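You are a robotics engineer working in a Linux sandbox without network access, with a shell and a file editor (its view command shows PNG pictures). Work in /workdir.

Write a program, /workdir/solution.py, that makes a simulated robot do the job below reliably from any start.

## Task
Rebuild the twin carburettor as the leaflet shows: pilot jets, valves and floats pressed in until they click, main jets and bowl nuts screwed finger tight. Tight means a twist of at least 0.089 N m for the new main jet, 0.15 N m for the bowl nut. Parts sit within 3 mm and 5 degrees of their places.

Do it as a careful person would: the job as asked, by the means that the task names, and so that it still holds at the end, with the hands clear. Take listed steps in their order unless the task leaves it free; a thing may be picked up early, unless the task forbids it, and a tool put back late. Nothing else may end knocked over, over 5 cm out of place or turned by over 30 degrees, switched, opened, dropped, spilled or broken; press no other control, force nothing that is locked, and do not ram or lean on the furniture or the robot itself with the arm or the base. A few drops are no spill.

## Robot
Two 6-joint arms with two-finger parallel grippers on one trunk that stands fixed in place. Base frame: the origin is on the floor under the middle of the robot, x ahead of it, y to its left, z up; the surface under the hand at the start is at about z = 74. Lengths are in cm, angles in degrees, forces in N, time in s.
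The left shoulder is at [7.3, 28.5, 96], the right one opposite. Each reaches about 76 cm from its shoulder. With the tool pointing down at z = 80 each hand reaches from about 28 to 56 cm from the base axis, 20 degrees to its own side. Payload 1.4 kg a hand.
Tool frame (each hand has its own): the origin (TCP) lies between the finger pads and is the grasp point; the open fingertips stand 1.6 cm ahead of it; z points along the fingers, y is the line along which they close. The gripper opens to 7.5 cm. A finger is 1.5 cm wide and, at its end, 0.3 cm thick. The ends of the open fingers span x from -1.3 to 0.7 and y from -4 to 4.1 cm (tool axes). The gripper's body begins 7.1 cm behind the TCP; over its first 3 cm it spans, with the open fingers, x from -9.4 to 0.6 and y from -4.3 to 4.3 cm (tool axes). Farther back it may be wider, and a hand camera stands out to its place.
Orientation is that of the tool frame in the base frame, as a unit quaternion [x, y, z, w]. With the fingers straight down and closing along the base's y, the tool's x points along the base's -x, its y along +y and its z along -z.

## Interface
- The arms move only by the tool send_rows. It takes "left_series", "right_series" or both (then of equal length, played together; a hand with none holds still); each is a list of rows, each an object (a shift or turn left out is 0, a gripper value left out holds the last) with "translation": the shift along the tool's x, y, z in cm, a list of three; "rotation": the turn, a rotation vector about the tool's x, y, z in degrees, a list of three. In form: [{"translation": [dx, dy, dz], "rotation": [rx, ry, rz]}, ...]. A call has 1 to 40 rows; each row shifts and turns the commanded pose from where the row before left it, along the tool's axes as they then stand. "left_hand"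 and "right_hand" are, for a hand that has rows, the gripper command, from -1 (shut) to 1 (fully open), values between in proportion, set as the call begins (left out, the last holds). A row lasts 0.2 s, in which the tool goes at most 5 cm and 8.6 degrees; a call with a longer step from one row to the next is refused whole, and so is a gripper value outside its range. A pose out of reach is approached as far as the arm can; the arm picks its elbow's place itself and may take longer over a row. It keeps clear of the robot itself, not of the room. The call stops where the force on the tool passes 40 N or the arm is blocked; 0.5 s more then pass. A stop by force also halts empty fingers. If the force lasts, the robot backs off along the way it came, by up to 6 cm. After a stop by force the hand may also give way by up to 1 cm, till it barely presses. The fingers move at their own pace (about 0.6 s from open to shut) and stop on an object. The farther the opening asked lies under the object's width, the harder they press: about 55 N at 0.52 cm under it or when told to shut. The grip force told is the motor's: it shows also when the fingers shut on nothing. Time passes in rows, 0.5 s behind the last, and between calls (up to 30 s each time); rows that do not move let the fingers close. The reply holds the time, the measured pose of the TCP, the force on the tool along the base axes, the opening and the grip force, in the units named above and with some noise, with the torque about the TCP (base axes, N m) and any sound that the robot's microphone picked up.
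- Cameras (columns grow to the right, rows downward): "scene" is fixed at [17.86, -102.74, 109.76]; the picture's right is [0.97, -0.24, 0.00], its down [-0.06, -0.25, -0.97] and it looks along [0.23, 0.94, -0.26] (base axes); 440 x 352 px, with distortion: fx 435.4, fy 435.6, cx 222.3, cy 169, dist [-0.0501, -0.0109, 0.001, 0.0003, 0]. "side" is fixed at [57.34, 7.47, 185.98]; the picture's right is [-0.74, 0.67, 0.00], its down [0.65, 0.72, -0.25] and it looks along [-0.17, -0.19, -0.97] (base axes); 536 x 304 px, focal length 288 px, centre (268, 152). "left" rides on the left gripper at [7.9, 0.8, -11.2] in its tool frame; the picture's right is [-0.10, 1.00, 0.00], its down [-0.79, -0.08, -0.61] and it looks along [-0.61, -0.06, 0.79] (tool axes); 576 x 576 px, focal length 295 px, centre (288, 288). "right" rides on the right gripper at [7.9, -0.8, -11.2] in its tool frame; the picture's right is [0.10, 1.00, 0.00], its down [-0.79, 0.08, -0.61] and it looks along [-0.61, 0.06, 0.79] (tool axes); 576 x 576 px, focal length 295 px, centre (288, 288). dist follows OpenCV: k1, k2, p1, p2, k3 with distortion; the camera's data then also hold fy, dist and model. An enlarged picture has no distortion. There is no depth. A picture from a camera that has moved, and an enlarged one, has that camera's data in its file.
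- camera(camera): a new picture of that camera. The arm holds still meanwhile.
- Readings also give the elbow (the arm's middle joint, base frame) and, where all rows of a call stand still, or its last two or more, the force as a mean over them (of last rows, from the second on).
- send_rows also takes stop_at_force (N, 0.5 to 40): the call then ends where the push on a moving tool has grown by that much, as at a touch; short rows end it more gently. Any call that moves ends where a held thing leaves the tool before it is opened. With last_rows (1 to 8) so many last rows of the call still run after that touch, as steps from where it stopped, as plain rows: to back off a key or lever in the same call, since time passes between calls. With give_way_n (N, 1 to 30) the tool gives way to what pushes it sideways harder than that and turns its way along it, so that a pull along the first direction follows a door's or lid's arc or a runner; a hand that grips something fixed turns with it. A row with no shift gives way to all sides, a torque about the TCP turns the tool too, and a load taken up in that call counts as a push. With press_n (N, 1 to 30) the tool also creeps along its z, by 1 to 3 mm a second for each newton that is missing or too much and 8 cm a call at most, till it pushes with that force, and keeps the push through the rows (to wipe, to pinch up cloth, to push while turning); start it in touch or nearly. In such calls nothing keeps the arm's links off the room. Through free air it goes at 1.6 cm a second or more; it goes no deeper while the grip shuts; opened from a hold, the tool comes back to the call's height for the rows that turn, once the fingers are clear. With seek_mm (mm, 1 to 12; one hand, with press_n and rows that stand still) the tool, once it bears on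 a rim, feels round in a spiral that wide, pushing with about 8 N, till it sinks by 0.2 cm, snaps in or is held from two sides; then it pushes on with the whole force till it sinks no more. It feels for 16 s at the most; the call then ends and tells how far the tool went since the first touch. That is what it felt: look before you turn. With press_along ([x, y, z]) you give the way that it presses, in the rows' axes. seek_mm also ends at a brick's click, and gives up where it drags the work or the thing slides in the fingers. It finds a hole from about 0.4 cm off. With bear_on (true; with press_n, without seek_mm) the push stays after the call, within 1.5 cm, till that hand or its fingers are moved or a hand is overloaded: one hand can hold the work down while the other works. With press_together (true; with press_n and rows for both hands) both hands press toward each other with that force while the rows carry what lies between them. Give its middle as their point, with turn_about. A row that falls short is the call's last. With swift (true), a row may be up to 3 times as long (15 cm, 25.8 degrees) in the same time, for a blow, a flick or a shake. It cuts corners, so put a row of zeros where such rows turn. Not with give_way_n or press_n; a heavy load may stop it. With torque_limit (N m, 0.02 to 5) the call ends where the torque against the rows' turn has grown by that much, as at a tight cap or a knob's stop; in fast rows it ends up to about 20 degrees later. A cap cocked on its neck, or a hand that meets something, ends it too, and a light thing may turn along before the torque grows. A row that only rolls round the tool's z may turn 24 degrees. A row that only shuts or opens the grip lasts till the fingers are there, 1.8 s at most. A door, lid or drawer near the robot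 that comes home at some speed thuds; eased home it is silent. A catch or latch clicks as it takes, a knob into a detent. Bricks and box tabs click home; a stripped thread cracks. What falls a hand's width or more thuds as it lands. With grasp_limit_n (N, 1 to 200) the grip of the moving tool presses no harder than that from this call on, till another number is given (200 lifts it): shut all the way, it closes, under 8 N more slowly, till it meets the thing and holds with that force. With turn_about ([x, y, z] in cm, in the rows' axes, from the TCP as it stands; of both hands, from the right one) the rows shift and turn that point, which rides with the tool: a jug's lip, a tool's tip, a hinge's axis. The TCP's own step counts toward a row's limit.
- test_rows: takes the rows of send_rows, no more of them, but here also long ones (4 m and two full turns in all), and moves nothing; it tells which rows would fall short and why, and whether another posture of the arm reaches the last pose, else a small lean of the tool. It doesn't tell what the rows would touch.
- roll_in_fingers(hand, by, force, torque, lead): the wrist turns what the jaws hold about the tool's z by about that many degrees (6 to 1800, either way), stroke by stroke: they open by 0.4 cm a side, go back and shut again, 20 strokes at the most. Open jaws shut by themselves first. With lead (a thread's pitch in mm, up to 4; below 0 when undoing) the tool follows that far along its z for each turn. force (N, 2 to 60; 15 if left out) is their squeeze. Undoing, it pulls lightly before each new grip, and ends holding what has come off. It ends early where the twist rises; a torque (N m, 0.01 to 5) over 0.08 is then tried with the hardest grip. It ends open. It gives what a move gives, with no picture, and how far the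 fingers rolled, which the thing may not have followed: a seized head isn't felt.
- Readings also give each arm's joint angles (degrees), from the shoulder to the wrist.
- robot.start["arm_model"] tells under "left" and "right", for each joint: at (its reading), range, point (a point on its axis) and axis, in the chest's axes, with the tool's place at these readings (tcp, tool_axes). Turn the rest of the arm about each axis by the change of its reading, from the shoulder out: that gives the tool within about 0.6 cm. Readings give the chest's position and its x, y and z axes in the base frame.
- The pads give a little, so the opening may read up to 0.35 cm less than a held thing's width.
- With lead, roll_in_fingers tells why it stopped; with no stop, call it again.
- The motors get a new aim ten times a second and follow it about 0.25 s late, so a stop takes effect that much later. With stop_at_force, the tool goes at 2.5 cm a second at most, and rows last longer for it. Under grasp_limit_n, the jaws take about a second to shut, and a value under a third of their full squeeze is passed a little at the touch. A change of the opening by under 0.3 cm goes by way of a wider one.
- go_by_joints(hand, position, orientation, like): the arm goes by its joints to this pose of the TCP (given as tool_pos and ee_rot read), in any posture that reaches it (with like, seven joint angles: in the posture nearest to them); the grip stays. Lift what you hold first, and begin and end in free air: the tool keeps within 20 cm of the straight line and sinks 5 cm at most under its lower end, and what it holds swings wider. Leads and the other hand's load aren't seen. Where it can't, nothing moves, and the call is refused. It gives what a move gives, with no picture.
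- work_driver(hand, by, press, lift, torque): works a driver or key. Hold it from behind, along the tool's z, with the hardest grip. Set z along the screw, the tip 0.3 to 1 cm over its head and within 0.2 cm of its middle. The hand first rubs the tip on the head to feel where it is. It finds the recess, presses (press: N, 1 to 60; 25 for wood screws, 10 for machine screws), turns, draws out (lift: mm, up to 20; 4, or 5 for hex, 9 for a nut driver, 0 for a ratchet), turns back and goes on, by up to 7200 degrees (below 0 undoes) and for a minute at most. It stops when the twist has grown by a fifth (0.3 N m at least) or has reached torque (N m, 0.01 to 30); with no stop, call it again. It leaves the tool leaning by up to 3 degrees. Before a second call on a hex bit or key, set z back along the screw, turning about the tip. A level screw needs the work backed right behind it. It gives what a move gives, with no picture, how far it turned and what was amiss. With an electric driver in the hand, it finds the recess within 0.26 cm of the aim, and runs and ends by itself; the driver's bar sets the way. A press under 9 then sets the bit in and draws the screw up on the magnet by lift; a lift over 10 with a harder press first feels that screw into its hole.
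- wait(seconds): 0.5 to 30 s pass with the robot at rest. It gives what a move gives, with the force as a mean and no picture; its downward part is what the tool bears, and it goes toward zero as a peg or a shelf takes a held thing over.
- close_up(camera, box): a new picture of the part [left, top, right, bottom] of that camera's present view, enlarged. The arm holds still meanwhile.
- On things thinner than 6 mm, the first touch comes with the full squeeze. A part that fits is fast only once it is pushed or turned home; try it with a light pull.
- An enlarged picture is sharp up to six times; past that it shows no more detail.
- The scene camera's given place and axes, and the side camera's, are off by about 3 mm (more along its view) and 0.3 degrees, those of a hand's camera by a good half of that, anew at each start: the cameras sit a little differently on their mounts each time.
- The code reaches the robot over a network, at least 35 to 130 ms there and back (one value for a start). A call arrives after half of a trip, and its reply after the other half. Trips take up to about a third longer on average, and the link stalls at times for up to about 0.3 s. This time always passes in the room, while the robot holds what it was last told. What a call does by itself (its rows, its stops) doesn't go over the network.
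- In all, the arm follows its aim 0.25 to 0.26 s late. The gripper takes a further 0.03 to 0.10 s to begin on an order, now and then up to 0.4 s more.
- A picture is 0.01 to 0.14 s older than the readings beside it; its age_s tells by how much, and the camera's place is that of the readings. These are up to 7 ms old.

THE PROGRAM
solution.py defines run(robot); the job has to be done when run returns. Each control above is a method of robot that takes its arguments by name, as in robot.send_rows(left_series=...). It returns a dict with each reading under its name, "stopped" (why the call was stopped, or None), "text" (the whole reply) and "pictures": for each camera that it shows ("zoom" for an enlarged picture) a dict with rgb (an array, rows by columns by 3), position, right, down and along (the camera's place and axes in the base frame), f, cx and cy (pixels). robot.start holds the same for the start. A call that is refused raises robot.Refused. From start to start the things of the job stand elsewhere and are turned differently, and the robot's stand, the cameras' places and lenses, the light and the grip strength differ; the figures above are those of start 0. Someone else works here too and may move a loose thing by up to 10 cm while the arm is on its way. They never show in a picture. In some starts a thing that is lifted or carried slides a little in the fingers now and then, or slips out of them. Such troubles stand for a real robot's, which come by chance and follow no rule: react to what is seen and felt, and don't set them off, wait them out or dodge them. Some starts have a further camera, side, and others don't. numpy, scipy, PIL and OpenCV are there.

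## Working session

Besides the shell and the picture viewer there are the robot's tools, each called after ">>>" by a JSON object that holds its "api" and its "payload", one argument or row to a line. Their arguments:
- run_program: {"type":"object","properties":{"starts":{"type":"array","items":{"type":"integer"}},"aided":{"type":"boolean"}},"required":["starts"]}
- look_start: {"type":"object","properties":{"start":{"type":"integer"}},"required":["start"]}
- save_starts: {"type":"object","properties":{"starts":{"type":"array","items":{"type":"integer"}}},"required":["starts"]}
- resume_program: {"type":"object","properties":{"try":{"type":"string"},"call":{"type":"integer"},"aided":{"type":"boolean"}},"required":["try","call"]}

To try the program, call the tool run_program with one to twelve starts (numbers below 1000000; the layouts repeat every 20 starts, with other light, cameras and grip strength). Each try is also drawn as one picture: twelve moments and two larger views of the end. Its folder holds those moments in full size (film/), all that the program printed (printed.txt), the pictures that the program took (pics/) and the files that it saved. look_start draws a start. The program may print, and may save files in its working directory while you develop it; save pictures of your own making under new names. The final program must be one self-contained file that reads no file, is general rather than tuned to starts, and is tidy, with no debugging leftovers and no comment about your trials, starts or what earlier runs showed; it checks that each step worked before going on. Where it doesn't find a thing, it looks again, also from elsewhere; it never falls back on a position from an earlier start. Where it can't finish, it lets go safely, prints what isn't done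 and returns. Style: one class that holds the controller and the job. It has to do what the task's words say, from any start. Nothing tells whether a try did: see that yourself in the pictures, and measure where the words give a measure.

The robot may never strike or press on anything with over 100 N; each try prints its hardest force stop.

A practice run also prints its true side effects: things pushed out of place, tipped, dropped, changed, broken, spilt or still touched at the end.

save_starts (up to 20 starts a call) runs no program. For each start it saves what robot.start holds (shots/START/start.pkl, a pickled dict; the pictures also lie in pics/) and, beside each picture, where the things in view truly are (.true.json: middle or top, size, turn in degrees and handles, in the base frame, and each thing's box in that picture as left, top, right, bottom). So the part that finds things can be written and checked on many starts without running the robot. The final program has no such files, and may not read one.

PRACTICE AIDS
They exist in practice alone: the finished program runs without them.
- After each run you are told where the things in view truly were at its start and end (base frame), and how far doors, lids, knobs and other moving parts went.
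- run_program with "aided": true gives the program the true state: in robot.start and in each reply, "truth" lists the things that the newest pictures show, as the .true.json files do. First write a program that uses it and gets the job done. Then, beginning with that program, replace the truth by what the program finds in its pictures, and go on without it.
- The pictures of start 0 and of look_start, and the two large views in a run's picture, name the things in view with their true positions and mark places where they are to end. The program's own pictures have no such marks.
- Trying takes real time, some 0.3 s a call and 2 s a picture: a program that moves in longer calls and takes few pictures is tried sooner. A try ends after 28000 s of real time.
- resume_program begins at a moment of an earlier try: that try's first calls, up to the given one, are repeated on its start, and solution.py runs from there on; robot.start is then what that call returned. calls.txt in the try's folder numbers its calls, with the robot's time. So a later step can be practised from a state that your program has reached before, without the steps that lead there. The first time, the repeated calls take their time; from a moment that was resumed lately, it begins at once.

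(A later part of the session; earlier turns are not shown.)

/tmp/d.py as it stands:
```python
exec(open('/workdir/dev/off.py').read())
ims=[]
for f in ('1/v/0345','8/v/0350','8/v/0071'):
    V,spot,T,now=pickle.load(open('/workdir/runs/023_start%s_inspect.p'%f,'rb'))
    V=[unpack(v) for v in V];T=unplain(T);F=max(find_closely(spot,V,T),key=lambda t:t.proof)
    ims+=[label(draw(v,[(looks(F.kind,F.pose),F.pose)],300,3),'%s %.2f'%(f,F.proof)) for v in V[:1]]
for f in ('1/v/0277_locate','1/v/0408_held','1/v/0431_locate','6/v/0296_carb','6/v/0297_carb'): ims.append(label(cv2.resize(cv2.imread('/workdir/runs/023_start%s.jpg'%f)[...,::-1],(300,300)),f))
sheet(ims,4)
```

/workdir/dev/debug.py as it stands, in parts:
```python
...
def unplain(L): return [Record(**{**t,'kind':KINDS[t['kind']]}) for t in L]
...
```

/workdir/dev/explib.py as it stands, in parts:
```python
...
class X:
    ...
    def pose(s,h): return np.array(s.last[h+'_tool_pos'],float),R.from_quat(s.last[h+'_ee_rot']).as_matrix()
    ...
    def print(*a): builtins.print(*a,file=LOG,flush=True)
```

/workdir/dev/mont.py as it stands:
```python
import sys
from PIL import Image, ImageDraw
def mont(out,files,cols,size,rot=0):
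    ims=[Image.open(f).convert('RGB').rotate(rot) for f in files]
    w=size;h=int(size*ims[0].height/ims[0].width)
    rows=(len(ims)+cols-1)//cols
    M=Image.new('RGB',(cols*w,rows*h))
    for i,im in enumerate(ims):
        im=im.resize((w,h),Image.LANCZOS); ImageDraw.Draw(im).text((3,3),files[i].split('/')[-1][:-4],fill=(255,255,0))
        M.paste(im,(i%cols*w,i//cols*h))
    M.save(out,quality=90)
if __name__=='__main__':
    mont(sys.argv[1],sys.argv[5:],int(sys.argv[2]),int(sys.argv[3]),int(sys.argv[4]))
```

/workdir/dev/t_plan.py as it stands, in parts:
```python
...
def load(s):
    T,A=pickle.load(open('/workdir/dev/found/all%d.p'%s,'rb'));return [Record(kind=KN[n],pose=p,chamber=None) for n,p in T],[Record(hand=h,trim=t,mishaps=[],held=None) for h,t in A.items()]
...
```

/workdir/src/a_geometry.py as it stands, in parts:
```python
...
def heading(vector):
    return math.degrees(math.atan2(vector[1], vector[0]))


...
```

```bash
cd /workdir; dev/sum 037 130 30 | cut -c1-130 | head -190; cat dev/x_full.py
```

```text
== 63
205 t371 SETBACK dropped on purpose
327 t632 SETBACK the pilot jet is not seen in its place
912 t1600 SETBACK the float is not where it was
1105 t1909 SETBACK the bowl is not seen in the hand
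1110 t1914 SETBACK the bowl is not seen in the hand
1114 t1922 SETBACK something holds the hand up
1119 t1926 SETBACK the bowl is not seen in the hand
1124 t1934 SETBACK something holds the hand up
1129 t1938 SETBACK the bowl is not seen in the hand
CRASH Traceback (most recent call last):
1130 t1938 END 12 cpu 312.74 mem 406
== 64
212 t386 SETBACK a board was in the way of the pilot jet
215 t410 SETBACK the pilot jet is out of the hand's sight
274 t531 SETBACK the pilot jet is out of the hand's sight
289 t560 SETBACK something holds the hand up
292 t564 SETBACK SKIPPED pilot jet 1
295 t598 SETBACK the float valve is out of the hand's sight
300 t625 SETBACK the float valve is out of the hand's sight
358 t756 SETBACK the float valve is out of the hand's sight
363 t792 SETBACK the float valve is out of the hand's sight
366 t796 SETBACK SKIPPED float valve 0
 # 383 send_rows None ['heard: thud']
384 t852 SETBACK dropped on purpose
453 t1044 SETBACK the float valve is out of the hand's sight
544 t1256 SETBACK something holds the hand up
571 t1345 SETBACK the float valve is out of the hand's sight
574 t1349 SETBACK SKIPPED float valve 1
576 t1355 SETBACK the main jet is out of the hand's sight
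581 t1367 SETBACK the main jet is out of the hand's sight
644 t1500 SETBACK the main jet is out of the hand's sight
649 t1513 SETBACK the main jet is out of the hand's sight
652 t1517 SETBACK SKIPPED main jet 0
768 t1716 SETBACK the float is out of the hand's sight
802 t1767 SETBACK the float is out of the hand's sight
807 t1773 SETBACK the float is out of the hand's sight
870 t1906 SETBACK the float is out of the hand's sight
875 t1912 SETBACK the float is out of the hand's sight
CRASH Traceback (most recent call last):
876 t1912 END 5 cpu 725.34 mem 439
== 65
437 t663 SETBACK dropped on purpose
518 t818 SETBACK the main jet cannot be brought to its seat
575 t917 SETBACK the main jet cannot be brought to its seat
628 t1027 SETBACK the main jet cannot be brought to its seat
629 t1027 SETBACK SKIPPED main jet 1
801 t1278 SETBACK stopped in row 5 (right hand): the held thing left the tool
1179 t1845 END 15 cpu 208.53 mem 390
== 66
 # 187 send_rows None ['heard: thud']
188 t344 SETBACK dropped on purpose
307 t597 SETBACK the pilot jet is not seen in its place
443 t910 SETBACK the pilot jet is not seen in its place
1663 t2637 END 16 cpu 320.31 mem 390
== 67
 # 143 send_rows None ['heard: pop']
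 # 226 send_rows None ['heard: thud']
 # 227 send_rows None ['heard: thud, thud']
227 t405 SETBACK dropped on purpose
351 t677 SETBACK the float valve is not seen in its place
494 t1026 SETBACK the float valve is not seen in its place
655 t1416 SETBACK the float valve is not seen in its place
656 t1416 SETBACK SKIPPED float valve 1
1201 t2268 SETBACK stopped in row 4 (right hand): the held thing left the tool
1311 t2537 SETBACK stopped in row 4 (left hand): the held thing left the tool
1520 t2930 END 15 cpu 299.43 mem 440
== 69
 # 162 send_rows None ['heard: thud']
163 t278 SETBACK dropped on purpose
 # 295 send_rows None ['heard: pop']
 # 297 send_rows None ['heard: pop']
 # 299 send_rows None ['heard: pop']
 # 311 send_rows None ['heard: pop']
 # 313 send_rows None ['heard: pop']
 # 315 send_rows None ['heard: pop']
 # 330 send_rows None ['heard: pop']
 # 332 send_rows None ['heard: pop']
 # 334 send_rows None ['heard: pop']
 # 346 send_rows None ['heard: pop']
 # 348 send_rows None ['heard: pop']
 # 350 send_rows None ['heard: pop']
 # 372 send_rows None ['heard: pop']
 # 374 send_rows None ['heard: pop']
 # 376 send_rows None ['heard: pop']
 # 397 send_rows None ['heard: pop']
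 # 399 send_rows None ['heard: pop']
 # 401 send_rows None ['heard: pop']
 # 425 send_rows None ['heard: pop']
 # 427 send_rows None ['heard: pop']
 # 429 send_rows None ['heard: pop']
 # 440 send_rows None ['heard: pop']
 # 442 send_rows None ['heard: pop']
 # 444 send_rows None ['heard: pop']
 # 458 send_rows None ['heard: pop']
 # 460 send_rows None ['heard: pop']
 # 462 send_rows None ['heard: pop']
464 t768 SETBACK the pilot jet does not go in
== 72
 # 197 send_rows None ['heard: thud']
198 t375 SETBACK dropped on purpose
324 t672 SETBACK the pilot jet is not seen in its place
467 t1022 SETBACK the pilot jet is not seen in its place
617 t1343 SETBACK the pilot jet is not seen in its place
618 t1343 SETBACK SKIPPED pilot jet 1
1086 t2052 SETBACK the bowl lies awkwardly in the fingers
1407 t2576 END 15 cpu 301.51 mem 344
== 77
 # 223 send_rows stopped in row 9 (left hand): the held thing left the tool ['heard: thud, thud']
223 t379 SETBACK stopped in row 9 (left hand): the held thing left the tool
348 t707 SETBACK the float valve is not where it was
462 t1017 SETBACK the float valve is not where it was
711 t1566 SETBACK the float valve is not seen in its place
834 t1853 SETBACK the float valve is not seen in its place
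973 t2164 SETBACK the float valve is not seen in its place
1131 t2525 SETBACK the float valve is not seen in its place
1132 t2525 SETBACK SKIPPED float valve 1
1285 t2762 SETBACK stopped in row 3 (left hand): the held thing left the tool
 # 1340 send_rows None ['heard: thud']
1341 t2827 SETBACK dropped on purpose
1434 t3038 SETBACK the main jet cannot be brought to its seat
1597 t3387 SETBACK something holds the hand up
 # 1933 send_rows stopped in row 12 (right hand): the held thing left the tool ['heard: thud']
1933 t3832 SETBACK stopped in row 12 (right hand): the held thing left the tool
CRASH Traceback (most recent call last):
1934 t3832 END 12 cpu 882.39 mem 495
== 78
 # 144 send_rows None ['heard: pop']
 # 146 send_rows None ['heard: pop']
 # 149 send_rows None ['heard: pop']
 # 165 send_rows None ['heard: pop']
 # 167 send_rows None ['heard: pop']
 # 169 send_rows None ['heard: pop']
 # 179 send_rows None ['heard: pop']
 # 182 send_rows None ['heard: pop']
 # 186 send_rows None ['heard: pop']
 # 217 send_rows None ['heard: thud']
218 t350 SETBACK dropped on purpose
1062 t1743 END 17 cpu 195.89 mem 382
import traceback
RESUME=None;MAXFAILS=9;CLUMSY=True;UNTIL=None
class Clumsy(Dev):
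    def travel(s,arm,goal,opening=None):
        p=arm.held
        if p and s.step in s.todrop and length((arm.tool-goal)[:3,3])>10:
            s.todrop.remove(s.step);R=route(arm,goal,s.others(p),arm.opening);k=int(len(R)*s.rnd.uniform(.1,.85))
            s.send(arm,R[:k]);s.send(arm,R[k:k+2],p.width+1);s.send(arm,[],0,rest=2)
            s.drops.append((p.kind.name,apply(arm.tool,PAD)));log('DROP',s.drops[-1]);raise RuntimeError('dropped on purpose')
        super().travel(arm,goal,opening)
    def do_step(s,kind,ch,n):
        if n>=4 and CLUMSY and kind in(PILOT,VALVE,MAIN): s.skip.append((kind.name,ch));s.trace('SETBACK SKIPPED',kind.name,ch);s.fails-=3;return
        return super().do_step(kind,ch,n)
    def steps_left(s): return [(k,c) for k,c in super().steps_left() if (k.name,c) not in s.skip]
def run(robot):
    s=Clumsy(Spy(robot,int(RESUME.split('state_')[1][:4]) if RESUME else 0));s.done=[];s.drops=[];s.skip=[];s.rnd=np.random.default_rng(START())
    s.todrop=[(('pilot jet','float valve','main jet')[START()%3],1)] if CLUMSY else []
    try:
        if RESUME: s.restore(RESUME)
        s.rebuild()
    except Exception: log('CRASH',traceback.format_exc())
    s.trace('END',len(s.done),'cpu',time.process_time(),'mem',resource.getrusage(0).ru_maxrss//1024)
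```

```bash
cd /workdir; for d in runs/0{23,24,25,26,27,32,33,34,37}_start*; do [ -f $d/log.txt ] && echo "${d##runs/} $(tail -1 $d/log.txt | cut -c1-18) :: $(awk '/=====/{p=$4" "$5} /SETBACK.*left the tool/{printf "%s[%s] ", $1, p}' $d/log.txt)"; done 2>/dev/null | cut -c1-170
```

```text
023_start1 431 t785 END 4 cpu :: 
023_start19 1488 t2389 END 16  :: 688[main jet] 
023_start2 1407 t2052 END 16  :: 
023_start5 1187 t1861 END 15  :: 962[bowl nut] 
023_start6 463 t881 END 0 cpu :: 
023_start8 1211 t1914 END 16  :: 
026_start1 1020 t1556 END 16  :: 
026_start10 1038 t1587 END 15  :: 
026_start11 430 t814 END 5 cpu :: 
026_start12 237 t405 END 2 cpu :: 
026_start15 1269 t2106 END 16  :: 640[gasket 0] 
026_start17 576 t1205 END 5 cp :: 
026_start6 897 t1371 END 14 c :: 897[bowl nut] 
027_start24 1031 t1756 END 11  :: 833[gasket 1] 
027_start26 654 t1421 END 5 cp :: 
027_start30 975 t1467 END 16 c :: 
027_start31 976 t1548 END 16 c :: 
027_start32 799 t1186 END 10 c :: 
027_start36 656 t1391 END 5 cp :: 
027_start37 483 t991 END 5 cpu :: 
032_start0 54 t103 END 0 cpu  :: 
032_start13 54 t102 END 0 cpu  :: 
032_start14 54 t99 END 0 cpu 1 :: 
032_start18 54 t103 END 0 cpu  :: 
032_start3 54 t97 END 0 cpu 1 :: 
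032_start7 54 t103 END 0 cpu  :: 
032_start9 54 t100 END 0 cpu  :: 
033_start0 279 t506 END 0 cpu :: 
033_start14 278 t498 END 0 cpu :: 
033_start18 402 t794 END 0 cpu :: 229[] 
033_start3 310 t554 END 0 cpu :: 
033_start7 356 t678 END 0 cpu :: 
033_start9 340 t633 END 0 cpu :: 
034_start40 1622 t2701 END 16  :: 439[float valve] 
034_start43 660 t1161 END 4 cp :: 
034_start44 523 t1098 END 3 cp :: 
034_start46 1856 t3018 END 15  :: 887[gasket 1] 1077[bowl 0] 
034_start52 1288 t2982 END 3 c :: 193[pilot jet] 
034_start54 1853 t3349 END 16  :: 
034_start56 1343 t2353 END 16  :: 
034_start57 931 t1560 END 10 c :: 
037_start63 1130 t1938 END 12  :: 
037_start64 876 t1912 END 5 cp :: 
037_start65 1179 t1845 END 15  :: 801[bowl 1] 
037_start66 1663 t2637 END 16  :: 
037_start67 1520 t2930 END 15  :: 1201[bowl nut] 1311[bowl nut] 
037_start69 1538 t2481 END 16  :: 1069[bowl 0] 1204[bowl nut] 
037_start72 1407 t2576 END 15  :: 
037_start77 1934 t3832 END 12  :: 223[float valve] 1285[main jet] 1933[bowl 1] 
037_start78 1062 t1743 END 17  :: 
```

```bash
cd /workdir; dev/lg 037 69 280 316 190; echo; dev/lg 037 78 136 150 190; sed -n 292,300p runs/037_start69/calls.txt | cut -c1-400
```

```text
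280 t535 settled 4 [-.08 .05 -.04]
281 t536 settled 0 [-.01 .01 -.09]
282 t537 shut .7 45.0 [ .02 -. 1.94]
283 t539 bring 2.54 -.15 [-43. 29. 1. 52. -6. 36.]
285 t542 held [. .1 .12] [ 1.2 -.3 -. ] share .72 len 7.6
285 t542 bring 2.29 -.1 [-43. 30. -. 54. -8. 46.]
287 t543 carb [ . .08 -.01] [ .1 -.2 . ] share .73 len 96.0
287 t543 settled 0 [-.03 .14 -.3 ]
288 t545 settled 1 [ .07 .1 -.03]
289 t545 carb [ .01 -.01 -.02] [-. . -.] share .77 len 65.3
291 t546 settled 2 [ .01 -.06 .06]
291 t546 hover [-.06 -.01] h 1.39 tilt .3 F [.9, -.8, -.5] Tz -.01 op .70
292 t548 lower 0 [-.1 .03] h .81 tilt .2 F [.8, -1.1, .2] Tz -.02 op .70
293 t549 lower 0 [ .01 -.02] h .79 tilt .1 F [.0, 1.1, .0] Tz -.02 op .70
 # 294 send_rows None ['heard: snap']
294 t552 press 4 [-.1 -.08] h .10 tilt .3 F [-.12, .61, 6.34] Tz -.04 op .70
 # 295 send_rows None ['heard: pop']
 # 296 send_rows None ['heard: snap']
296 t556 press 4 [-.08 -.04] h .07 tilt .1 F [-.69, .79, 6.85] Tz -.1 op .70
 # 297 send_rows None ['heard: pop']
 # 298 send_rows None ['heard: snap']
298 t560 press 4 [-.06 -.07] h .05 tilt .4 F [-.55, .7, 6.91] Tz -.01 op .70
 # 299 send_rows None ['heard: pop']
301 t563 held [ . -. -.] [-.1 .1 . ] share .68 len 7.6
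303 t565 settled 2 [-.01 -.05 .11]
304 t565 carb [-.05 -.02 . ] [ . . -.] share .75 len 60.8
307 t567 settled 3 [-.01 .06 -.07]
307 t567 hover [.06 .01] h 1.52 tilt .2 F [-.9, 1.6, -.7] Tz -.02 op .70
308 t569 lower 0 [ . -.04] h 1.11 tilt .2 F [.0, .5, -.2] Tz .01 op .70
309 t570 lower 0 [-.07 -.05] h .56 tilt .2 F [-.1, .4, .7] Tz .01 op .70
 # 310 send_rows None ['heard: snap']
310 t573 press 4 [-.05 -.05] h .07 tilt .1 F [.0, .72, 6.26] Tz .0 op .70
 # 311 send_rows None ['heard: pop']
 # 312 send_rows None ['heard: snap']
312 t577 press 4 [-.07 -.03] h .08 tilt .2 F [-.79, 1.93, 5.7] Tz -.01 op .70
 # 313 send_rows None ['heard: pop']
 # 314 send_rows None ['heard: snap']
314 t580 press 4 [-.08 -.06] h .09 tilt .3 F [.14, .96, 5.82] Tz .01 op .70
 # 315 send_rows None ['heard: pop']

136 t237 settled 3 [.09 .09 .09]
137 t238 settled 1 [-.01 .09 .02]
138 t238 carb [ .06 -.11 -.05] [-.1 -.1 -.2] share .81 len 63.7
140 t240 settled 2 [ .03 -.02 .12]
140 t240 hover [-.03 .02] h 1.33 tilt .3 F [2.5, 1.8, .6] Tz -.03 op .70
141 t242 lower 0 [-. -.05] h .71 tilt .1 F [-.1, -.3, -.2] Tz .03 op .70
142 t244 press 4 [-.04 -.1 ] h .03 tilt .1 F [-.87, -.44, 4.86] Tz .0 op .70
 # 143 send_rows None ['heard: snap']
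143 t246 press 7 [-.04 -.17] h -.05 tilt .4 F [-1.36, -.75, 7.48] Tz .0 op .70
 # 144 send_rows None ['heard: pop']
 # 145 send_rows None ['heard: snap']
145 t251 press 4 [-.09 -.04] h .03 tilt .2 F [-.98, -.36, 4.18] Tz -.01 op .70
 # 146 send_rows None ['heard: pop']
147 t255 press 4 [-.05 -.11] h .03 tilt .3 F [-1.58, -.11, 4.76] Tz .02 op .70
 # 148 send_rows None ['heard: snap']
148 t257 press 7 [-.06 -.1 ] h -.03 tilt .4 F [-.93, .17, 8.72] Tz .02 op .70
 # 149 send_rows None ['heard: pop']
292 548.1 s send_rows
293 549.3 s send_rows
294 551.9 s send_rows
295 553.3 s send_rows
296 555.9 s send_rows
297 557.3 s send_rows
298 559.7 s send_rows
299 560.9 s send_rows
300 562.6 s send_rows
```

```bash
cd /workdir; dev/lg 037 64 150 218 170 | grep -v settled | head -40; cat dev/t_44.py; ls runs/037_start64 runs/037_start64/v | head -60 | tr '\n' ' '; cat dev/off.py
```

```text
150 t260 rose [.09 .07 3.03] 1.11
151 t260 carb [-.09 .09 .04] [-. -. .1] share .78 len 184.2
152 t260 locate [ .03 -.01 -.01] [-.1 -. -. ] share .84 len 8.3
152 t260 SEATED? [ .03 . -.01 -.06 -.03 -. ]
152 t260 DONE pilot jet 0 cpu 52 [([18.9, 12.6, 75.1], 0), ([25.0, -5.8, 85.3], 0)]
152 t260 ===== pilot jet 1 0
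152 t260 OBSTACLE parts board
212 t386 FOUND [] []
212 t386 SETBACK a board was in the way of the pilot jet
213 t386 ===== pilot jet 1 1
213 t386 PLAN [19. 12.3 75.1] up 1.00 [l -20/-.13>-20/.25 c23 @[ 34.9 -10.8 84.1]]
215 t410 out of sight
215 t410 SETBACK the pilot jet is out of the hand's sight
218 t414 ===== pilot jet 1 2
exec(open('/workdir/dev/off.py').read())
d=pickle.load(open(glob.glob('/workdir/runs/034_start44/state_0220*')[0],'rb'));things=unplain(d['things']);arms=[Record(**a) for a in d['arms'].values()]
p=[t for t in things if t.kind is PILOT and t.chamber is None][0]
for t in things: print(t.kind.name,t.pose[:3,3].round(1),round(heading(t.pose[:3,0])),t.chamber)
board=[t for t in things if t.kind is TRAY][0];move=best_slide(things,board,p);print(move, apply(inverse(board.pose),p.pose[:3,3]))
st=rest_station(arms,[t for t in things if t is not board],TRAY,board.pose);w=cheapest_way(st)
print(w.arm.hand,w.cost,w.room,lean(w.tool),apply(inverse(board.pose)@w.tool,PAD),np.degrees(read_joints(w.arm.hand,w.arm.trim,w.tool)),free_opening(st,w),yaw_of(w.tool))
print(w.tool.round(2))
for f in joint_frames(w.arm.hand,backward(w.arm.hand,w.tool)): print(f[:3,3].round(1))
R=forward(w.arm.hand,read_joints(w.arm.hand,w.arm.trim,w.tool));print(R.round(2),room(surroundings(things[:1],np.zeros(3),200),w.arm,R,4.2))
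runs/037_start64: calls.txt film film.png log.txt pics printed.txt solution.py state_0054_search.p state_0087_emulsiontube0.p state_0123_emulsiontube1.p state_0152_pilotjet0.p state_0212_search.p state_0272_search.p state_0356_search.p state_0450_search.p state_0523_search.p state_0641_search.p state_0765_mainjet1.p state_0799_float0.p state_0867_search.p v  runs/037_start64/v: 0056_locate.jpg 0056_locate.p 0059_locate.jpg 0059_locate.p 0070_held.jpg 0070_held.p 0072_carb.jpg 0072_carb.p 0075_carb.jpg 0075_carb.p 0086_carb.jpg 0086_carb.p 0087_locate.jpg 0087_locate.p 0089_locate.jpg 0089_locate.p 0095_locate.jpg 0095_locate.p 0105_held.jpg 0105_held.p 0106_carb.jpg 0106_carb.p 0111_carb.jpg 0111_carb.p 0122_carb.jpg 0122_carb.p 0123_locate.jpg 0123_locate.p 0125_locate.jpg 0125_locate.p 0126_board.jpg 0126_board.p 0133_locate.jpg 0133_locate.p 0139_held.jpg 0139_held.p import os,sys,glob
for k in('OMP','OPENBLAS'): os.environ[k+'_NUM_THREADS']='1'
import re
_s=''
for _f in sorted(glob.glob('/workdir/src/*.py')): _s+=re.sub(r'^from [a-z]_\w+ import \*\n','',open(_f).read(),flags=re.M)+'\n'
_s+=open('/workdir/dev/debug.py').read();open('/tmp/all_%d.py'%os.getpid(),'w').write(_s);exec(compile(_s,'/tmp/all_%d.py'%os.getpid(),'exec'))
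def unpack(d):
    v=Record(**d);v.rgb=np.ascontiguousarray(cv2.imdecode(v.jpg,1)[...,::-1]);v.cache={};v.screens=[(hand_shape(round(v.opening,1)),v.tool,.05)];return v
def survey(s):
    d=pickle.load(open(sorted(glob.glob(f'/workdir/runs/*_start{s}/survey.p'))[-1],'rb'));d['views']=[unpack(v) for v in d['views']];return Record(**d)
def draw(v,items,size=576,crop=False):
    P=[outline(s,p,v,[*v.screens,*[(a,b,-.03) for a,b in items if b is not p]],most=700).pixels for s,p in items];A=np.vstack(P+[np.zeros((0,2))])
    lo,w=np.zeros(2),v.rgb.shape[1]
    if crop and len(A)>3: w=max(np.ptp(A,axis=0))*1.25*crop;lo=(A.min(0)+A.max(0))/2-w/2
    k=size/w;im=cv2.warpAffine(v.rgb,np.array([[k,0,-k*lo[0]],[0,k,-k*lo[1]]]),(size,size),flags=cv2.INTER_CUBIC)
    for pts,c in zip(P,[(255,0,0),(0,255,0),(0,128,255),(255,0,255),(0,255,255)]*9):
        for p in (pts-lo)*k: cv2.circle(im,(int(round(p[0]*8)),int(round(p[1]*8))),5,c,-1,cv2.LINE_AA,3)
    return np.ascontiguousarray(im[::-1,::-1])
def label(im,t): cv2.putText(im,str(t),(3,14),0,.45,(0,0,0),3);cv2.putText(im,str(t),(3,14),0,.45,(255,255,0),1);return im
def sheet(ims,cols,out='/workdir/pics/m.jpg'):
    ims=list(ims);ims+=[ims[0]*0]*(-len(ims)%cols)
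    cv2.imwrite(out,np.vstack([np.hstack(ims[i:i+cols]) for i in range(0,len(ims),cols)])[...,::-1],[cv2.IMWRITE_JPEG_QUALITY,90])
```

```bash
cd /workdir; cat src/f_finding.py; cat dev/debug.py
```

```text
from e_calibration import *


# ---------------------------------------------------------------- finding things

MAP_CORNER, MAP_SIZE, MAP_CELL = np.array([15.0, -72.0]), (200, 480), 0.3
MAP_GRID = MAP_CORNER + MAP_CELL * np.dstack(np.meshgrid(*map(range, MAP_SIZE)))
WITHIN_REACH = np.minimum(*(length(MAP_GRID - base[:2]) for base in ARM_BASE.values())) < 65


def middle_of(thing):
    return apply(thing.pose, thing.kind.middle)


def surroundings(things, point, radius, berth=0.0):
    """The solids and surface points of the things within radius of the point, as one shape in the base frame.

    Small loose parts, which are easily knocked over, are grown by berth, and the large ones by a third of it.
    """
    def placed(thing):
        kind = thing.kind
        grown = berth * (kind.seat is not None and thing.chamber is None) / (1 if kind.lying else 3)
        return ((kind.shape.planes - [0, 0, 0, grown]) @ inverse(thing.pose), apply(thing.pose, kind.shape.middles),
                kind.shape.radii + grown, apply(thing.pose, kind.cloud + grown * unit(kind.cloud - kind.middle)))

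    planes, middles, radii, cloud = map(np.concatenate, zip(*map(placed, things)))
    near = length(middles - point) < radius + radii
    return Record(planes=planes[near].astype(np.float32), middles=middles[near], radii=radii[near],
                  cloud=cloud[length(cloud - point) < radius])


def screens_near(things, point):
    return [(surroundings(things, point, 14), np.eye(4), -0.03)]


def prepare(view):
    """Adds a view's layers: the pixels still open to explain, the map cells in range and where fine detail is thick."""
    view.open = np.pad(np.uint8(~covered(view, *view.screens[0][:2], 0.25))[4:-4, 4:-4], 4)
    rays = np.dstack([MAP_GRID, np.full(MAP_SIZE[::-1], BENCH + 5)]) - view.pose[:3, 3]
    view.near = np.uint8((rays @ view.pose[:3, 2] > 5) & (length(rays) < 58))
    fine = length(smoothed(view, 0) - cv2.GaussianBlur(smoothed(view, 0), (0, 0), 2)) ** 3
    view.detail, view.coarse = np.uint8(255 * fine / (fine + 0.05 ** 3)), smoothed(view, 1)
    view.cache.clear()


def explain(views, thing):
    """Takes a thing that has been found out of the views' open pixels; of a board, only its edges."""
    for view in views:
        if thing.kind is not TRAY:
            view.open[covered(view, thing.kind.shape, thing.pose, 0.1)] = 0
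        seen = outline(thing.kind.shape, thing.pose, view, most=2000)
        for pixel, along in zip(seen.pixels, seen.normals[:, ::-1] * [3, -3]):
            cv2.line(view.open, np.int32(pixel - along + 0.5), np.int32(pixel + along + 0.5), 0, 7)


def on_map(view, image, height):
    scale = len(image) / len(view.rgb)
    lens = Record(pose=view.pose, f=view.f * scale, centre=view.centre * scale)
    return from_above(lens, image, BENCH + height, MAP_CORNER, MAP_SIZE, MAP_CELL)


def mean_map(views, height, maps):
    """The mean of the views' maps, each counted where its pixels are open."""
    total, count = 0, 0.5
    for view, one in zip(views, maps):
        seen = np.float32(on_map(view, view.open, height) * view.near)
        total, count = total + seen * one, count + seen
    return total / count


def peaks(scores, apart, count):
    """Rows and columns of a map's highest peaks that lie at least apart (cm) from a higher one."""
    side = 2 * round(apart / MAP_CELL) + 1
    cells = np.argwhere((scores >= cv2.dilate(scores, np.ones((side, side)))) & (scores > 0))
    return [tuple(cell) for cell in cells[np.argsort(-scores[tuple(cells.T)])[:count]]]


def level_search(kind, views, floors, area, count):
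    """The poses, standing on one of the floors, at which the thing's level edges best suit the views."""
    shape = kind.shape
    level = shape.sharp & (abs(shape.tangents[:, 2]) < 0.05) & (shape.faces[..., 2].max(1) > 0.4)
    level &= (shape.points[:, 2] < 13) & ~hidden(shape, np.eye(4), 200 * UP, shape.points)
    points, tangents, heights = shape.points[level], shape.tangents[level], np.round(shape.points[level, 2] / 0.4)
    common = [height for height in np.unique(heights) if np.mean(heights == height) > 0.1]
    yaws = np.arange(0, kind.period, math.degrees(1.5 * MAP_CELL / length(points[:, :2]).max()))
    best, poses = np.zeros(MAP_SIZE[::-1], np.float32), np.zeros((*MAP_SIZE[::-1], 2))
    for floor in floors:
        spectra = [fft2(mean_map(views, z, (edge_directions(on_map(view, view.coarse, z)) for view in views)))
                   for z in (floor + points[heights == height, 2].mean() for height in common)]
        for yaw in yaws:
            columns, rows = np.round(apply(turn("z", yaw), points)[:, :2] / MAP_CELL).astype(int).T
            wanted, product = -(apply(turn("z", yaw), tangents)[:, :2] @ [1, 1j]) ** 2, 0
            for height, spectrum in zip(common, spectra):
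                pattern, own = np.zeros_like(spectrum), heights == height
                pattern[rows[own], columns[own]] = wanted[own]
                product += spectrum * fft2(pattern).conj()
            scores = ifft2(product).real
            poses[scores > best] = floor, yaw
            best = np.maximum(best, scores)
    return [shift(*MAP_GRID[cell], BENCH + poses[cell][0]) @ turn("z", poses[cell][1])
            for cell in peaks(best * area, 1.2, count)]


def cut_out(view, point, radius):
    reach = 1.3 * radius * view.f / max(5.0, apply(inverse(view.pose), point)[2])
    left, top = np.clip(project(view, point) - reach, 0, len(view.rgb) - 32).astype(int)
    right, bottom = np.maximum(project(view, point) + reach, 32).astype(int)
    return Record(**{**vars(view), "rgb": view.rgb[top:bottom, left:right], "centre": view.centre - [left, top],
                     "cache": {}})


def views_of(views, kind, pose, screens, count):
    """Cut-outs of the views that show most of the thing's outline from near by."""
    def worth(view):
        return outline(kind.shape, pose, view, [*screens, *view.screens], 60).length / length((view.pose - pose)[:3, 3])

    worths = np.array([worth(view) for view in views])
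    return [cut_out(views[i], apply(pose, kind.middle), kind.size / 2 + 2.5)
            for i in np.argsort(-worths)[:count] if worths[i] > 0.25 * worths.max()]


def sighting(kind, pose, views, screens, lean, reach):
    """The thing, fitted to the views from this pose; its proof is the share on edges, less where little shows."""
    found = fit(looks(kind, pose), pose, views, [0.6, 0.6, 0.3, lean, lean, 6 if kind.period else 0],
                np.geomspace(reach, 0.08, 5), screens, slack=0.06)
    enough = 0.01 if kind.seat is None else kind.size * (2.5 if lies(kind, pose) else 4)
    return Record(kind=kind, pose=squared(kind, found.pose), chamber=None, done=False,
                  proof=found.share * len(views) / (len(views) + 0.3) * min(1.0, found.length / enough))


def find_large(kind, views, things):
    """Sightings of a thing that has long level edges."""
    loose, found = kind.seat is not None, []
    area = MAP_GRID[..., 0] > max(thing.pose[0, 3] for thing in things) if kind is LEAFLET else WITHIN_REACH
    for pose in level_search(kind, views, (0, 0.8, 1.8) if loose else (0,), area, 6 if loose else 3):
        screens = screens_near(things, pose[:3, 3])
        shown = views_of(views, kind, pose, screens, 5)
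        found += [sighting(kind, pose @ turn("z", yaw), shown, screens, 8 if loose else 0.3, reach)
                  for yaw in range(0, kind.period, 180) for reach in (0.4, 0.9)]
    return found


def small_spots(views, count):
    """Points where all views show sharp detail that nothing found accounts for, with how far they stand out."""
    heights = (0.6, 1.4, 2.2, 3.0, 3.9, 5.5)
    details = [np.log1p(cv2.GaussianBlur(cv2.pyrDown(np.float32(view.detail * view.open)), (0, 0), 3) / 5)
               for view in views]
    maps = np.array([mean_map(views, z, (on_map(view, detail, z) for view, detail in zip(views, details)))
                     for z in heights])
    scores = (maps.max(0) - 0.5 * cv2.GaussianBlur(maps.mean(0), (0, 0), 2 / MAP_CELL)) * WITHIN_REACH
    return [(np.r_[MAP_GRID[cell], BENCH + heights[maps[:, cell[0], cell[1]].argmax()]], scores[cell])
            for cell in peaks(scores, 0.9, count)]


def floor_at(things, point):
    """The height of the bench, a board, its rack or the carburettor's base plate under the point."""
    return BENCH + max([0.0] + [height for thing in things for height in thing.kind.floors
                                if clearance(thing.kind.shape, thing.pose, [[*point[:2], BENCH + height - 0.4]]) < 0])


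def resting_poses(kind, spot, things, standing):
    """The ways in which a small part may stand at the spot, or else lie or stand on its head there."""
    facets = [turn("z", yaw) for yaw in range(0, kind.period or 1, 20)]
    floors = {floor_at(things, point) for point in spot + circle(0.7, 0, 4)}
    if not standing:
        facets = [upturned(kind) @ facet for facet in facets]
        facets += [turn("z", yaw) @ side @ turn("z", 30) for yaw in range(0, 360, 10) for side in on_its_side(kind)]
    elif any(thing.kind is TRAY and length(apply(thing.pose, kind.hole)[:2] - spot[:2]) < 1 for thing in things if kind.hole):
        floors = {BENCH + RACK - kind.entry}
    poses = [shift(*spot[:2], floor) @ facet for floor in floors for facet in facets]
    return [pose for pose in poses if -1.1 < spot[2] - apply(pose, kind.middle)[2] < 0.9 + abs(pose[2, 2]) * kind.middle[2]]


def vote(kind, pose, views, screens):
    """The pose, moved on the level to where it suits all the views best, after its score."""
    moves = np.mgrid[-1.3:1.35:0.07, -1.3:1.35:0.07, :1].reshape(3, -1).T
    middle, total = apply(pose, kind.middle), np.zeros(len(moves))
    for view in views:
        if seen := agreement(looks(kind, pose), pose, view, 1.9, 0.08, screens):
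            steps = (project(view, middle + moves) - project(view, middle)) / seen.scale + seen.steps
            total += cv2.remap(seen.scores.copy(), steps[None].astype(np.float32), None, cv2.INTER_LINEAR)[0]
    return total.max() / len(views), shift(*moves[total.argmax()]) @ pose


def find_small(spot, views, things, standing):
    """Sightings at the spot of the small parts that are still missing."""
    screens, found = screens_near(things, spot), []
    shown = views_of(views, VALVE, shift(*spot - VALVE.middle), screens, 4)
    for kind in (kind for kind in missing(things) if kind.lying and shown):
        votes = [vote(kind, pose, shown, screens) for pose in resting_poses(kind, spot, things, standing)]
        found += [sighting(kind, pose, shown, screens, 10 if lies(kind, pose) else 0.5, 0.25)
                  for score, pose in sorted(votes, key=lambda item: -item[0])[:1 if standing else 4] if score > 0.15]
    return found


def find_again(part, view, radius, screens):
    """The fit of a resting part to an enlarged view, within radius of where it is thought to be."""
    kind, middle = part.kind, shift(*middle_of(part))
    if lies(kind, part.pose):
        lean = min((lean for _, lean in kind.lying), key=lambda lean: abs(lean - angle(UP, part.pose[:3, 2])))
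        flat = middle @ turn("z", heading(part.pose[:3, 2])) @ turn("y", lean) @ shift(*-kind.middle)
        poses = [spun(pose, middle, yaw) for pose in (flat, part.pose) for yaw in (0, -4, 4, -8, 8)]
        spread = [0.08, 0.3, 0.3, 3, 2, 15]
    else:
        lean = 0.5 if kind.lying and abs(part.pose[2, 2]) > 0.995 else 5
        poses, spread = [aimed(part.pose, UP * part.pose[2, 2]) if lean < 1 else part.pose], [0.3, 0.3, 0.15, lean, lean, 6]
    poses = [pose @ turn("z", twist) for pose in poses for twist in twists_of(kind)]
    return match(looks(kind, part.pose), poses, view, radius, spread[:5] + [spread[5] if kind.period else 0], screens)


def in_sight(kind, pose, view, screens):
    """Whether enough of a thing with this pose would show in the view to tell if it is there."""
    return view is not None and outline(kind.shape, pose, view, [*screens, *view.screens], 60).length > 2 * kind.size


def proved(kind, found, view):
    """Whether a fit has enough of the thing's outline on edges, and a gasket's colour."""
    return (found.share * min(1.0, found.length / (2 * kind.size)) > 0.4
            and (kind is not GASKET or shows_green(view, found.pose)))


def colours(view, points):
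    return cv2.remap(view.rgb, project(view, points)[None].astype(np.float32), None, cv2.INTER_LINEAR)[0].astype(float)


def shows_ring(view, pose):
    """Whether the black sealing ring of a valve with this pose is to be seen."""
    def brightness(radius, z):
        points = apply(pose, circle(radius, z))
        return colours(view, points[np.argsort(length(points - view.pose[:3, 3]))[:11]]).mean(1)

    ring = min((brightness(0.415, z) for z in (0.38, 0.46, 0.54)), key=np.sum)
    return np.mean(ring < 0.65 * np.minimum(brightness(0.4, 0.2), brightness(0.5, 1.2))) > 0.6


def is_green(rgb):
    return (rgb[..., 1] > 1.2 * rgb[..., 0] + 3) & (rgb[..., 1] > rgb[..., 2])


def shows_green(view, pose):
    """Whether the colour of a gasket with this pose is to be seen; its edges are those of the bare rim."""
    return is_green(colours(view, apply(pose, rounded(2.95, 3.85, 0.72, 0.2)))).mean() > 0.25


def green_frame(spot, views):
    """The pose near the spot at which the views show a gasket's frame green and its hole not, after how well they do."""
    ring = np.vstack([np.linspace(a, b, 6, False) for a, b in itertools.pairwise(rounded(2.9, 3.8, 0, 0.1)[[3, 0, 1, 2, 3]])])
    marks, signs = np.vstack([ring, 0.65 * ring]), np.repeat([1, -1], len(ring)) / len(ring) / len(views)
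    chance, states = np.random.default_rng(0), np.tile([*spot, 0, 0, 0], (150, 1))
    for spread in (2, *np.geomspace(0.7, 0.06, 14)):
        states = np.repeat(states, 20, axis=0) + chance.normal(0, spread, (20 * len(states), 6)) * [1, 1, 0.7, 15, 15, 25]
        turns = Rotation.from_euler("XYZ", states[:, 3:], degrees=True).as_matrix()
        points, scores = marks @ turns.transpose(0, 2, 1) + states[:, None, :3], 0
        for view in views:
            blur = (0.15 + 0.3 * spread) * view.f / length(spot - view.pose[:3, 3])
            pixels = project(view, points.reshape(-1, 3)).reshape(len(states), -1, 2).astype(np.float32)
            green = cv2.GaussianBlur(np.float32(is_green(view.rgb)), (0, 0), blur)
            scores += cv2.remap(green, pixels, None, cv2.INTER_LINEAR) @ signs
        states = states[np.argsort(-scores)[:50]]
    pose = shift(*states[0, :3]) @ turn("x", states[0, 3]) @ turn("y", states[0, 4]) @ turn("z", states[0, 5])
    return scores.max(), pose if pose[2, 2] > 0 else pose @ upturned(GASKET)


def find_gaskets(views, things):
    """Sightings of gaskets, however they lean, at the places that the views agree to be green."""
    greens, heights, found = [np.uint8(is_green(view.rgb)) for view in views], np.arange(0.1, 15, 0.6), []
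    lit = [Record(**{**vars(view), "open": view.open | green}) for view, green in zip(views, greens)]
    votes = np.array([cv2.GaussianBlur(mean_map(lit, z, (on_map(view, green, z) for view, green in zip(views, greens))) ** 8,
                                       (0, 0), 3 / MAP_CELL) for z in heights])
    for row, column in peaks(votes.sum(0) * WITHIN_REACH, 4, 5):
        pose = shift(*MAP_GRID[row, column], BENCH + 0.5 + heights[votes[:, row, column].argmax()])
        screens, best = screens_near(things, pose[:3, 3]), 0
        for depth in (0, 2.5, -2.5):
            if (best > 0.2 or not depth) and (shown := views_of(views, GASKET, pose, screens, 6)):
                score, frame = green_frame(pose[:3, 3] + depth * unit((pose - shown[0].pose)[:3, 3]), shown)
                found += [sighting(GASKET, frame, shown, screens, 8, 0.4)] if score > 0.25 else []
                best, pose = (score, frame) if score > best else (best, pose)
    return found


def find_closely(spot, views, things):
    """Sightings at the spot in enlarged views; each view is matched by itself, as their aims differ a little."""
    found = [one for view in views for standing in (True, False) for one in find_small(spot, [view], things, standing)]
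    found = [one for one in sorted(found, key=lambda one: -one.proof)[:6] if one.proof > 0.25]
    found += [Record(**{**vars(one), "pose": spun(one.pose, shift(*middle_of(one)), 180)})
              for one in found if lies(one.kind, one.pose)]
    for one in found:
        fits = [find_again(one, view, 0.9, screens_near(things, spot)) for view in views]
        apart = length(apply(fits[0].pose, one.kind.middle) - apply(fits[-1].pose, one.kind.middle))
        one.proof = (sum(f.share * f.length for f in fits) / max(sum(f.length for f in fits), 4 * one.kind.size)
                     - 0.2 * np.clip(apart - 0.4, 0, 0.5))
        one.pose = squared(one.kind, max(fits, key=lambda f: f.share * f.length).pose)
        if one.kind is VALVE:
            one.proof += 0.1 if any(shows_ring(view, f.pose) for view, f in zip(views, fits)) else -0.06
    return found


def missing(things):
    counts = [(CARB, 1), (TRAY, 2), (LEAFLET, 1), *((kind, 2) for kind in reversed(LEAFLET_ORDER))]
    return [kind for kind, count in counts if sum(thing.kind is kind for thing in things) < count]


def vacant(things, point, margin):
    return clearance(surroundings(things, point, 1), np.eye(4), [point]) > margin


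def admit(sightings, views, things, least):
    """Adds to the things the best of the sightings that are proved, still missing and not inside something else."""
    for new in sorted(sightings, key=lambda thing: -thing.proof):
        kind = new.kind
        double = any(thing.kind is kind and length(middle_of(thing) - middle_of(new)) < kind.size / 4
                     for thing in things)
        inside = kind.lying and not vacant(things, apply(new.pose, kind.holds[0].point), 0.1)
        if new.proof > least and not double and not inside and any(one is kind for one in missing(things)):
            things.append(new)
            explain(views, new)


def find_things(views, things):
    """Adds what the views show to the things; gives the spots that deserve a closer look, the likeliest first."""
    for thing in things:
        explain(views, thing)
    for kind in missing(things):
        if not kind.lying:
            admit(find_gaskets(views, things) if kind is GASKET else find_large(kind, views, things), views, things, 0.42)
    spots, doubts = small_spots(views, 60), []
    admit([found for spot, _ in spots for found in find_small(spot, views, things, True)], views, things, 0.5)
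    for spot, score in spots:
        if vacant(things, spot, 0.3):
            found = find_small(spot, views, things, True) + find_small(spot, views, things, False)
            remote = max(0, min(length(middle_of(thing) - spot) for thing in things if thing.kind is not LEAFLET) - 15)
            doubts += [(score + 2.5 * max(thing.proof for thing in found) - remote / 20, spot)] if found else []
    return [spot for _, spot in sorted(doubts, key=lambda item: -item[0])]
import pickle,time,sys,resource
cv2.setNumThreads(1)
np.set_printoptions(precision=2,suppress=True,linewidth=200)
def log(*a):
    if 'runs' in os.getcwd():
        with open('log.txt','a') as f: print(*a,file=f)
    else: print(*a)
def pack(v): return {**{k:x for k,x in vars(v).items() if k not in('rgb','cache','screens')},'jpg':cv2.imencode('.jpg',v.rgb[...,::-1],[cv2.IMWRITE_JPEG_QUALITY,96,cv2.IMWRITE_JPEG_SAMPLING_FACTOR,cv2.IMWRITE_JPEG_SAMPLING_FACTOR_444])[1]}
class Spy:
    def __init__(s,r,n=0):
        s.r=r;s.start=r.start;s.Refused=r.Refused;s.n=n;s.truth={};s.now=[];s.take(r.start);s.cmd={};s.fr=[];s.tag=None
        if n: s.start={**s.wait(seconds=.5),'pictures':pickle.load(open('/workdir/shots/0/start.pkl','rb'))['pictures']}
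    def take(s,o):
        if o.get('truth'): s.now=o['truth']
        for t in o.get('truth') or []: s.truth[t['name'],tuple(np.round(t['centre']))]=t
    def __getattr__(s,name):
        def f(**k):
            o=getattr(s.r,name)(**k);s.n+=1;s.take(o)
            for h in HANDS:
                if h+'_tool_pos' not in o: continue
                rd=lambda o:np.r_[np.c_[Rotation.from_quat(o[h+'_ee_rot']).as_matrix(),o[h+'_tool_pos']],[[0,0,0,1]]]
                c=s.cmd.get(h,rd(s.start))
                for row in k.get(h+'_series',[]): c=nudged(c,row['translation']+row['rotation'])
                s.cmd[h]=rd(o) if o.get('stopped') and h+'_series' in k else c
                if h+'_series' in k: s.fr.append((s.n,h,np.degrees(backward(h,s.cmd[h])),np.degrees(backward(h,rd(o))),len(k[h+'_series']),o[h+'_contact_force'],getattr(s,'tag',None)))
            extra=[l for l in o['text'].split('\n') if not l.startswith(('left','right','chest','clock','taken','head'))]
            extra=[l for l in extra if not l.startswith(('stopped','stops so'))]
            if os.path.exists('/workdir/STOP') or os.path.exists('STOP'): raise Exception('STOP')
            if (extra and name not in('close_up','camera')) or o.get('stopped'): log('   #',s.n,name,o.get('stopped'),extra)
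            return o
        return f
NAMES={'emulsion tube':TUBE,'new pilot jet':PILOT,'float valve':VALVE,'new main jet':MAIN,'carburettor float':FLOAT,'bowl gasket':GASKET,'carburettor bowl':BOWL,'bowl nut':NUT,'twin carburettor':CARB}
def from_truth(truth):
    T=[Record(kind=STAND,pose=np.eye(4),chamber=None)]
    for t in truth:
        k=NAMES.get(t['name'])
        if k:
            T.append(Record(kind=k,pose=shift(*t['centre'][:2],t['foot_top_z'][0])@turn('z',t['yaw'])@shift(0,-k.middle[1]),chamber=None))
            if k is GASKET and t['centre'][2]<78: T.append(Record(kind=TRAY,pose=T[-1].pose@shift(-5,-5.8,-1.8),chamber=None))
    return T
def overlay(v,items,size=400,crop=1.0):
    P=[outline(s,p,v,v.screens,most=500).pixels for s,p in items];A=np.vstack(P+[np.zeros((0,2))])
    lo,w=np.zeros(2),v.rgb.shape[1]
    if crop and len(A)>3: w=min(w,max(np.ptp(A,axis=0))*1.3*crop);lo=np.clip((A.min(0)+A.max(0))/2-w/2,0,v.rgb.shape[1]-w)
    k=size/w;im=cv2.warpAffine(v.rgb,np.array([[k,0,-k*lo[0]],[0,k,-k*lo[1]]]),(size,size),flags=cv2.INTER_CUBIC)
    for pts,c in zip(P,[(255,0,0),(0,255,0),(0,128,255)]*9):
        for p in (pts-lo)*k: cv2.circle(im,(int(round(p[0]*8)),int(round(p[1]*8))),4,c,-1,cv2.LINE_AA,3)
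    return np.ascontiguousarray(im[::-1,::-1])
KINDS={k.name:k for k in LEAFLET_ORDER+(CARB,TRAY,LEAFLET,STAND)}
lean=lambda t:math.degrees(math.atan2(-t[2,0],-t[2,2]))
def plain(things): return [{**vars(t),'kind':t.kind.name} for t in things]
def unplain(L): return [Record(**{**t,'kind':KINDS[t['kind']]}) for t in L]
class Dev(Rebuilder):
    def trace(s,*a): log('%d t%.0f'%(s.robot.n,s.reading['clock']),*[round(float(x),2) if isinstance(x,float) else x for x in a])
    def show(s,tag,*a):
        os.makedirs('v',exist_ok=True);n='v/%04d_%s'%(s.robot.n,tag)
        if tag=='plan':
            return s.trace('PLAN',middle_of(a[0]).round(1),'up %.2f'%a[0].pose[2,2],*['[%s %.0f/%.2f>%.0f/%.2f c%.0f @%s]'%(k.hand[0],lean(k.take.tool),k.take.room,lean(k.leave.tool),k.leave.room,k.cost,k.end.pose[:3,3].round(1)) for k in a[1]])
        if tag=='survey':
            if s.carb: pickle.dump(([pack(v) for v in a[0]],plain(s.things),list(s.robot.truth.values()),getattr(s,'drops',[])),open(n+'.p','wb'))
            return
        if tag=='inspect':
            pickle.dump(([pack(v) for v in a[0]],a[1],plain(s.things),s.robot.now),open(n+'.p','wb'))
            return s.trace('INSPECT',a[1].round(1),len(a[0]),*['%s %.2f %s %s;'%(t.kind.name,t.proof,middle_of(t).round(1),t.pose[:3,2].round(1)) for t in sorted(a[2],key=lambda t:-t.proof)[:3]])
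        v,shape,before,f=a
        if v is None: return s.trace(tag,'NO VIEW')
        c=shift(*shape.points.mean(0));s.trace(tag,(f.pose@c-before@c)[:3,3],offset(before,f.pose)[3:].round(1),'share %.2f len %.1f'%(f.share,f.length))
        cv2.imwrite(n+'.jpg',overlay(v,[(shape,f.pose)])[...,::-1]);pickle.dump((pack(v),before,f.pose,plain(s.things),s.step),open(n+'.p','wb'))
    def rel(s,arm,seat):
        P=arm.tool@arm.held.grip;h=heading(arm.tool[:3,1])-90;R=s.reading
        return '%s h %.2f tilt %.1f F %s Tz %s op %.2f'%(turn('z',-h)[:2,:3]@(P-seat)[:3,3],s.height_over(arm,seat),angle(P[:3,2],seat[:3,2]),R.get(arm.hand+'_mean force',R[arm.hand+'_contact_force']),R[arm.hand+'_ft_torque'][2],arm.opening)
    def attempt(s,step,*a):
        ok=super().attempt(step,*a)
        if not ok:
            os.makedirs('v',exist_ok=True);arm=min(s.arms.values(),key=lambda a:a.tool[2,3]);log('   at',arm.hand,apply(arm.tool,PAD).round(1),'lean %.0f'%lean(arm.tool),np.degrees(arm.joints).round(),'op',arm.opening)
            cv2.imwrite('v/%04d_fail.jpg'%s.robot.n,np.asarray(s.robot.camera(camera=arm.hand)['pictures'][arm.hand]['rgb'],np.uint8)[::-1,::-1,::-1])
        s.fails=getattr(s,'fails',0)+(not ok)
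        if s.fails>=MAXFAILS: raise Exception('too many setbacks')
        return ok
    def survey(s,x):
        s.robot.truth={};return super().survey(x)
    def do_step(s,kind,ch,n):
        return super().do_step(kind,ch,n)
    def save(s,name,ch=None):
        if ch is not None:
            s.done.append(s.step);s.trace('DONE',name.name,ch,'cpu %.0f'%time.process_time(),[(t['centre'],t['tilt']) for t in s.robot.now if NAMES.get(t['name']) is name]);name=name.name.replace(' ','')+str(ch)
        pickle.dump(dict(arms={h:vars(a) for h,a in s.arms.items()},things=plain(s.things),done=s.done),open('state_%04d_%s.p'%(s.robot.n,name),'wb'))
    def restore(s,f):
        d=pickle.load(open(f,'rb'));s.things=unplain(d['things']);s.carb=[t for t in s.things if t.kind is CARB][0];s.done=d['done']
        for t in s.things: t.done=getattr(t,'done',(t.kind.name,t.chamber) in s.done)
        for h,a in d['arms'].items(): s.arms[h]=Record(**{'lag':np.zeros(6),'mishaps':[],**a})
        s.note(s.reading)
def yaw_of(T): return heading(T[:3,1])-90
def START(): return int(os.getcwd().split('start')[-1].split('_')[0])
```

```bash
cd /workdir; cat > /tmp/a.py <<'E'
exec(open('/workdir/dev/off.py').read())
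for n in ('0054','0212','0272'):
    d=pickle.load(open(glob.glob('/workdir/runs/037_start64/state_%s*'%n)[0],'rb'));things=unplain(d['things'])
    print(n,[(t.kind.name[:6],t.pose[:3,3].round(1).tolist(),round(heading(t.pose[:3,0])),round(getattr(t,'proof',0),2)) for t in things if t.kind.seat is None])
E
python /tmp/a.py; dev/lg 037 64 215 300 170 | head -30; rm -f pics/m.jpg; python dev/mont.py pics/m.jpg 3 480 0 runs/037_start64/v/02{12,15,89}_fail.jpg
```

```text
0054 [("robot'", [0.0, 0.0, 0.0], 0, 0), ('carbur', [30.6, -6.8, 73.9], -24, np.float64(0.64)), ('parts ', [31.4, -31.5, 73.8], -91, np.float64(0.73)), ('parts ', [31.4, 18.2, 74.0], -90, np.float64(0.65)), ('leafle', [48.1, 3.7, 74.3], 4, np.float64(0.87))]
0212 [("robot'", [0.0, 0.0, 0.0], 0, 0), ('carbur', [30.6, -6.8, 73.9], -24, np.float64(0.64)), ('leafle', [48.1, 3.7, 74.3], 4, np.float64(0.87)), ('parts ', [31.4, -31.5, 73.8], -91, np.float64(0.72)), ('parts ', [33.1, 18.3, 74.0], -90, np.float64(0.66))]
0272 [("robot'", [0.0, 0.0, 0.0], 0, 0), ('carbur', [30.6, -6.8, 73.9], -24, np.float64(0.64)), ('leafle', [48.1, 3.7, 74.3], 4, np.float64(0.87)), ('parts ', [31.4, -31.5, 73.9], -91, np.float64(0.73)), ('parts ', [33.1, 18.3, 74.0], -90, np.float64(0.68))]
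215 t410 out of sight
215 t410 SETBACK the pilot jet is out of the hand's sight
218 t414 ===== pilot jet 1 2
272 t506 FOUND [] []
272 t506 PLAN [19. 12.3 75.2] up 1.00 [l -20/-.12>-20/.25 c18 @[ 34.8 -10.8 84.1]]
274 t531 out of sight
274 t531 SETBACK the pilot jet is out of the hand's sight
277 t535 ===== pilot jet 1 3
277 t535 PLAN [19. 12.3 75.2] up 1.00 [r -20/-.12>-20/.26 c20 @[ 34.8 -10.8 84.1]]
281 t554 locate [ .25 -.09 -.01] [ .1 -. . ] share .83 len 8.8
282 t554 board [ .29 -.22 .05] [-. . -.2] share .82 len 51.6
284 t556 settled 2 [.02 .05 .04]
289 t560 held up 5 [ .09 -.06 -.42] [-.6, -3.9, 10.7] [ .45 1.87 .96 -3.31 -3.71 .42]
289 t560 SETBACK something holds the hand up
292 t564 SETBACK SKIPPED pilot jet 1
292 t564 ===== float valve 0 0
292 t564 PLAN [35.4 29.8 74.9] up 1.00 [l 5/1.15>5/.11 c7 @[26.3 -3. 84. ]]
295 t598 out of sight
295 t598 SETBACK the float valve is out of the hand's sight
298 t602 ===== float valve 0 1
298 t602 PLAN [35.4 29.8 74.9] up 1.00 [l 5/1.15>5/.11 c7 @[26.3 -3. 84. ]]
300 t625 out of sight
300 t625 SETBACK the float valve is out of the hand's sight
```

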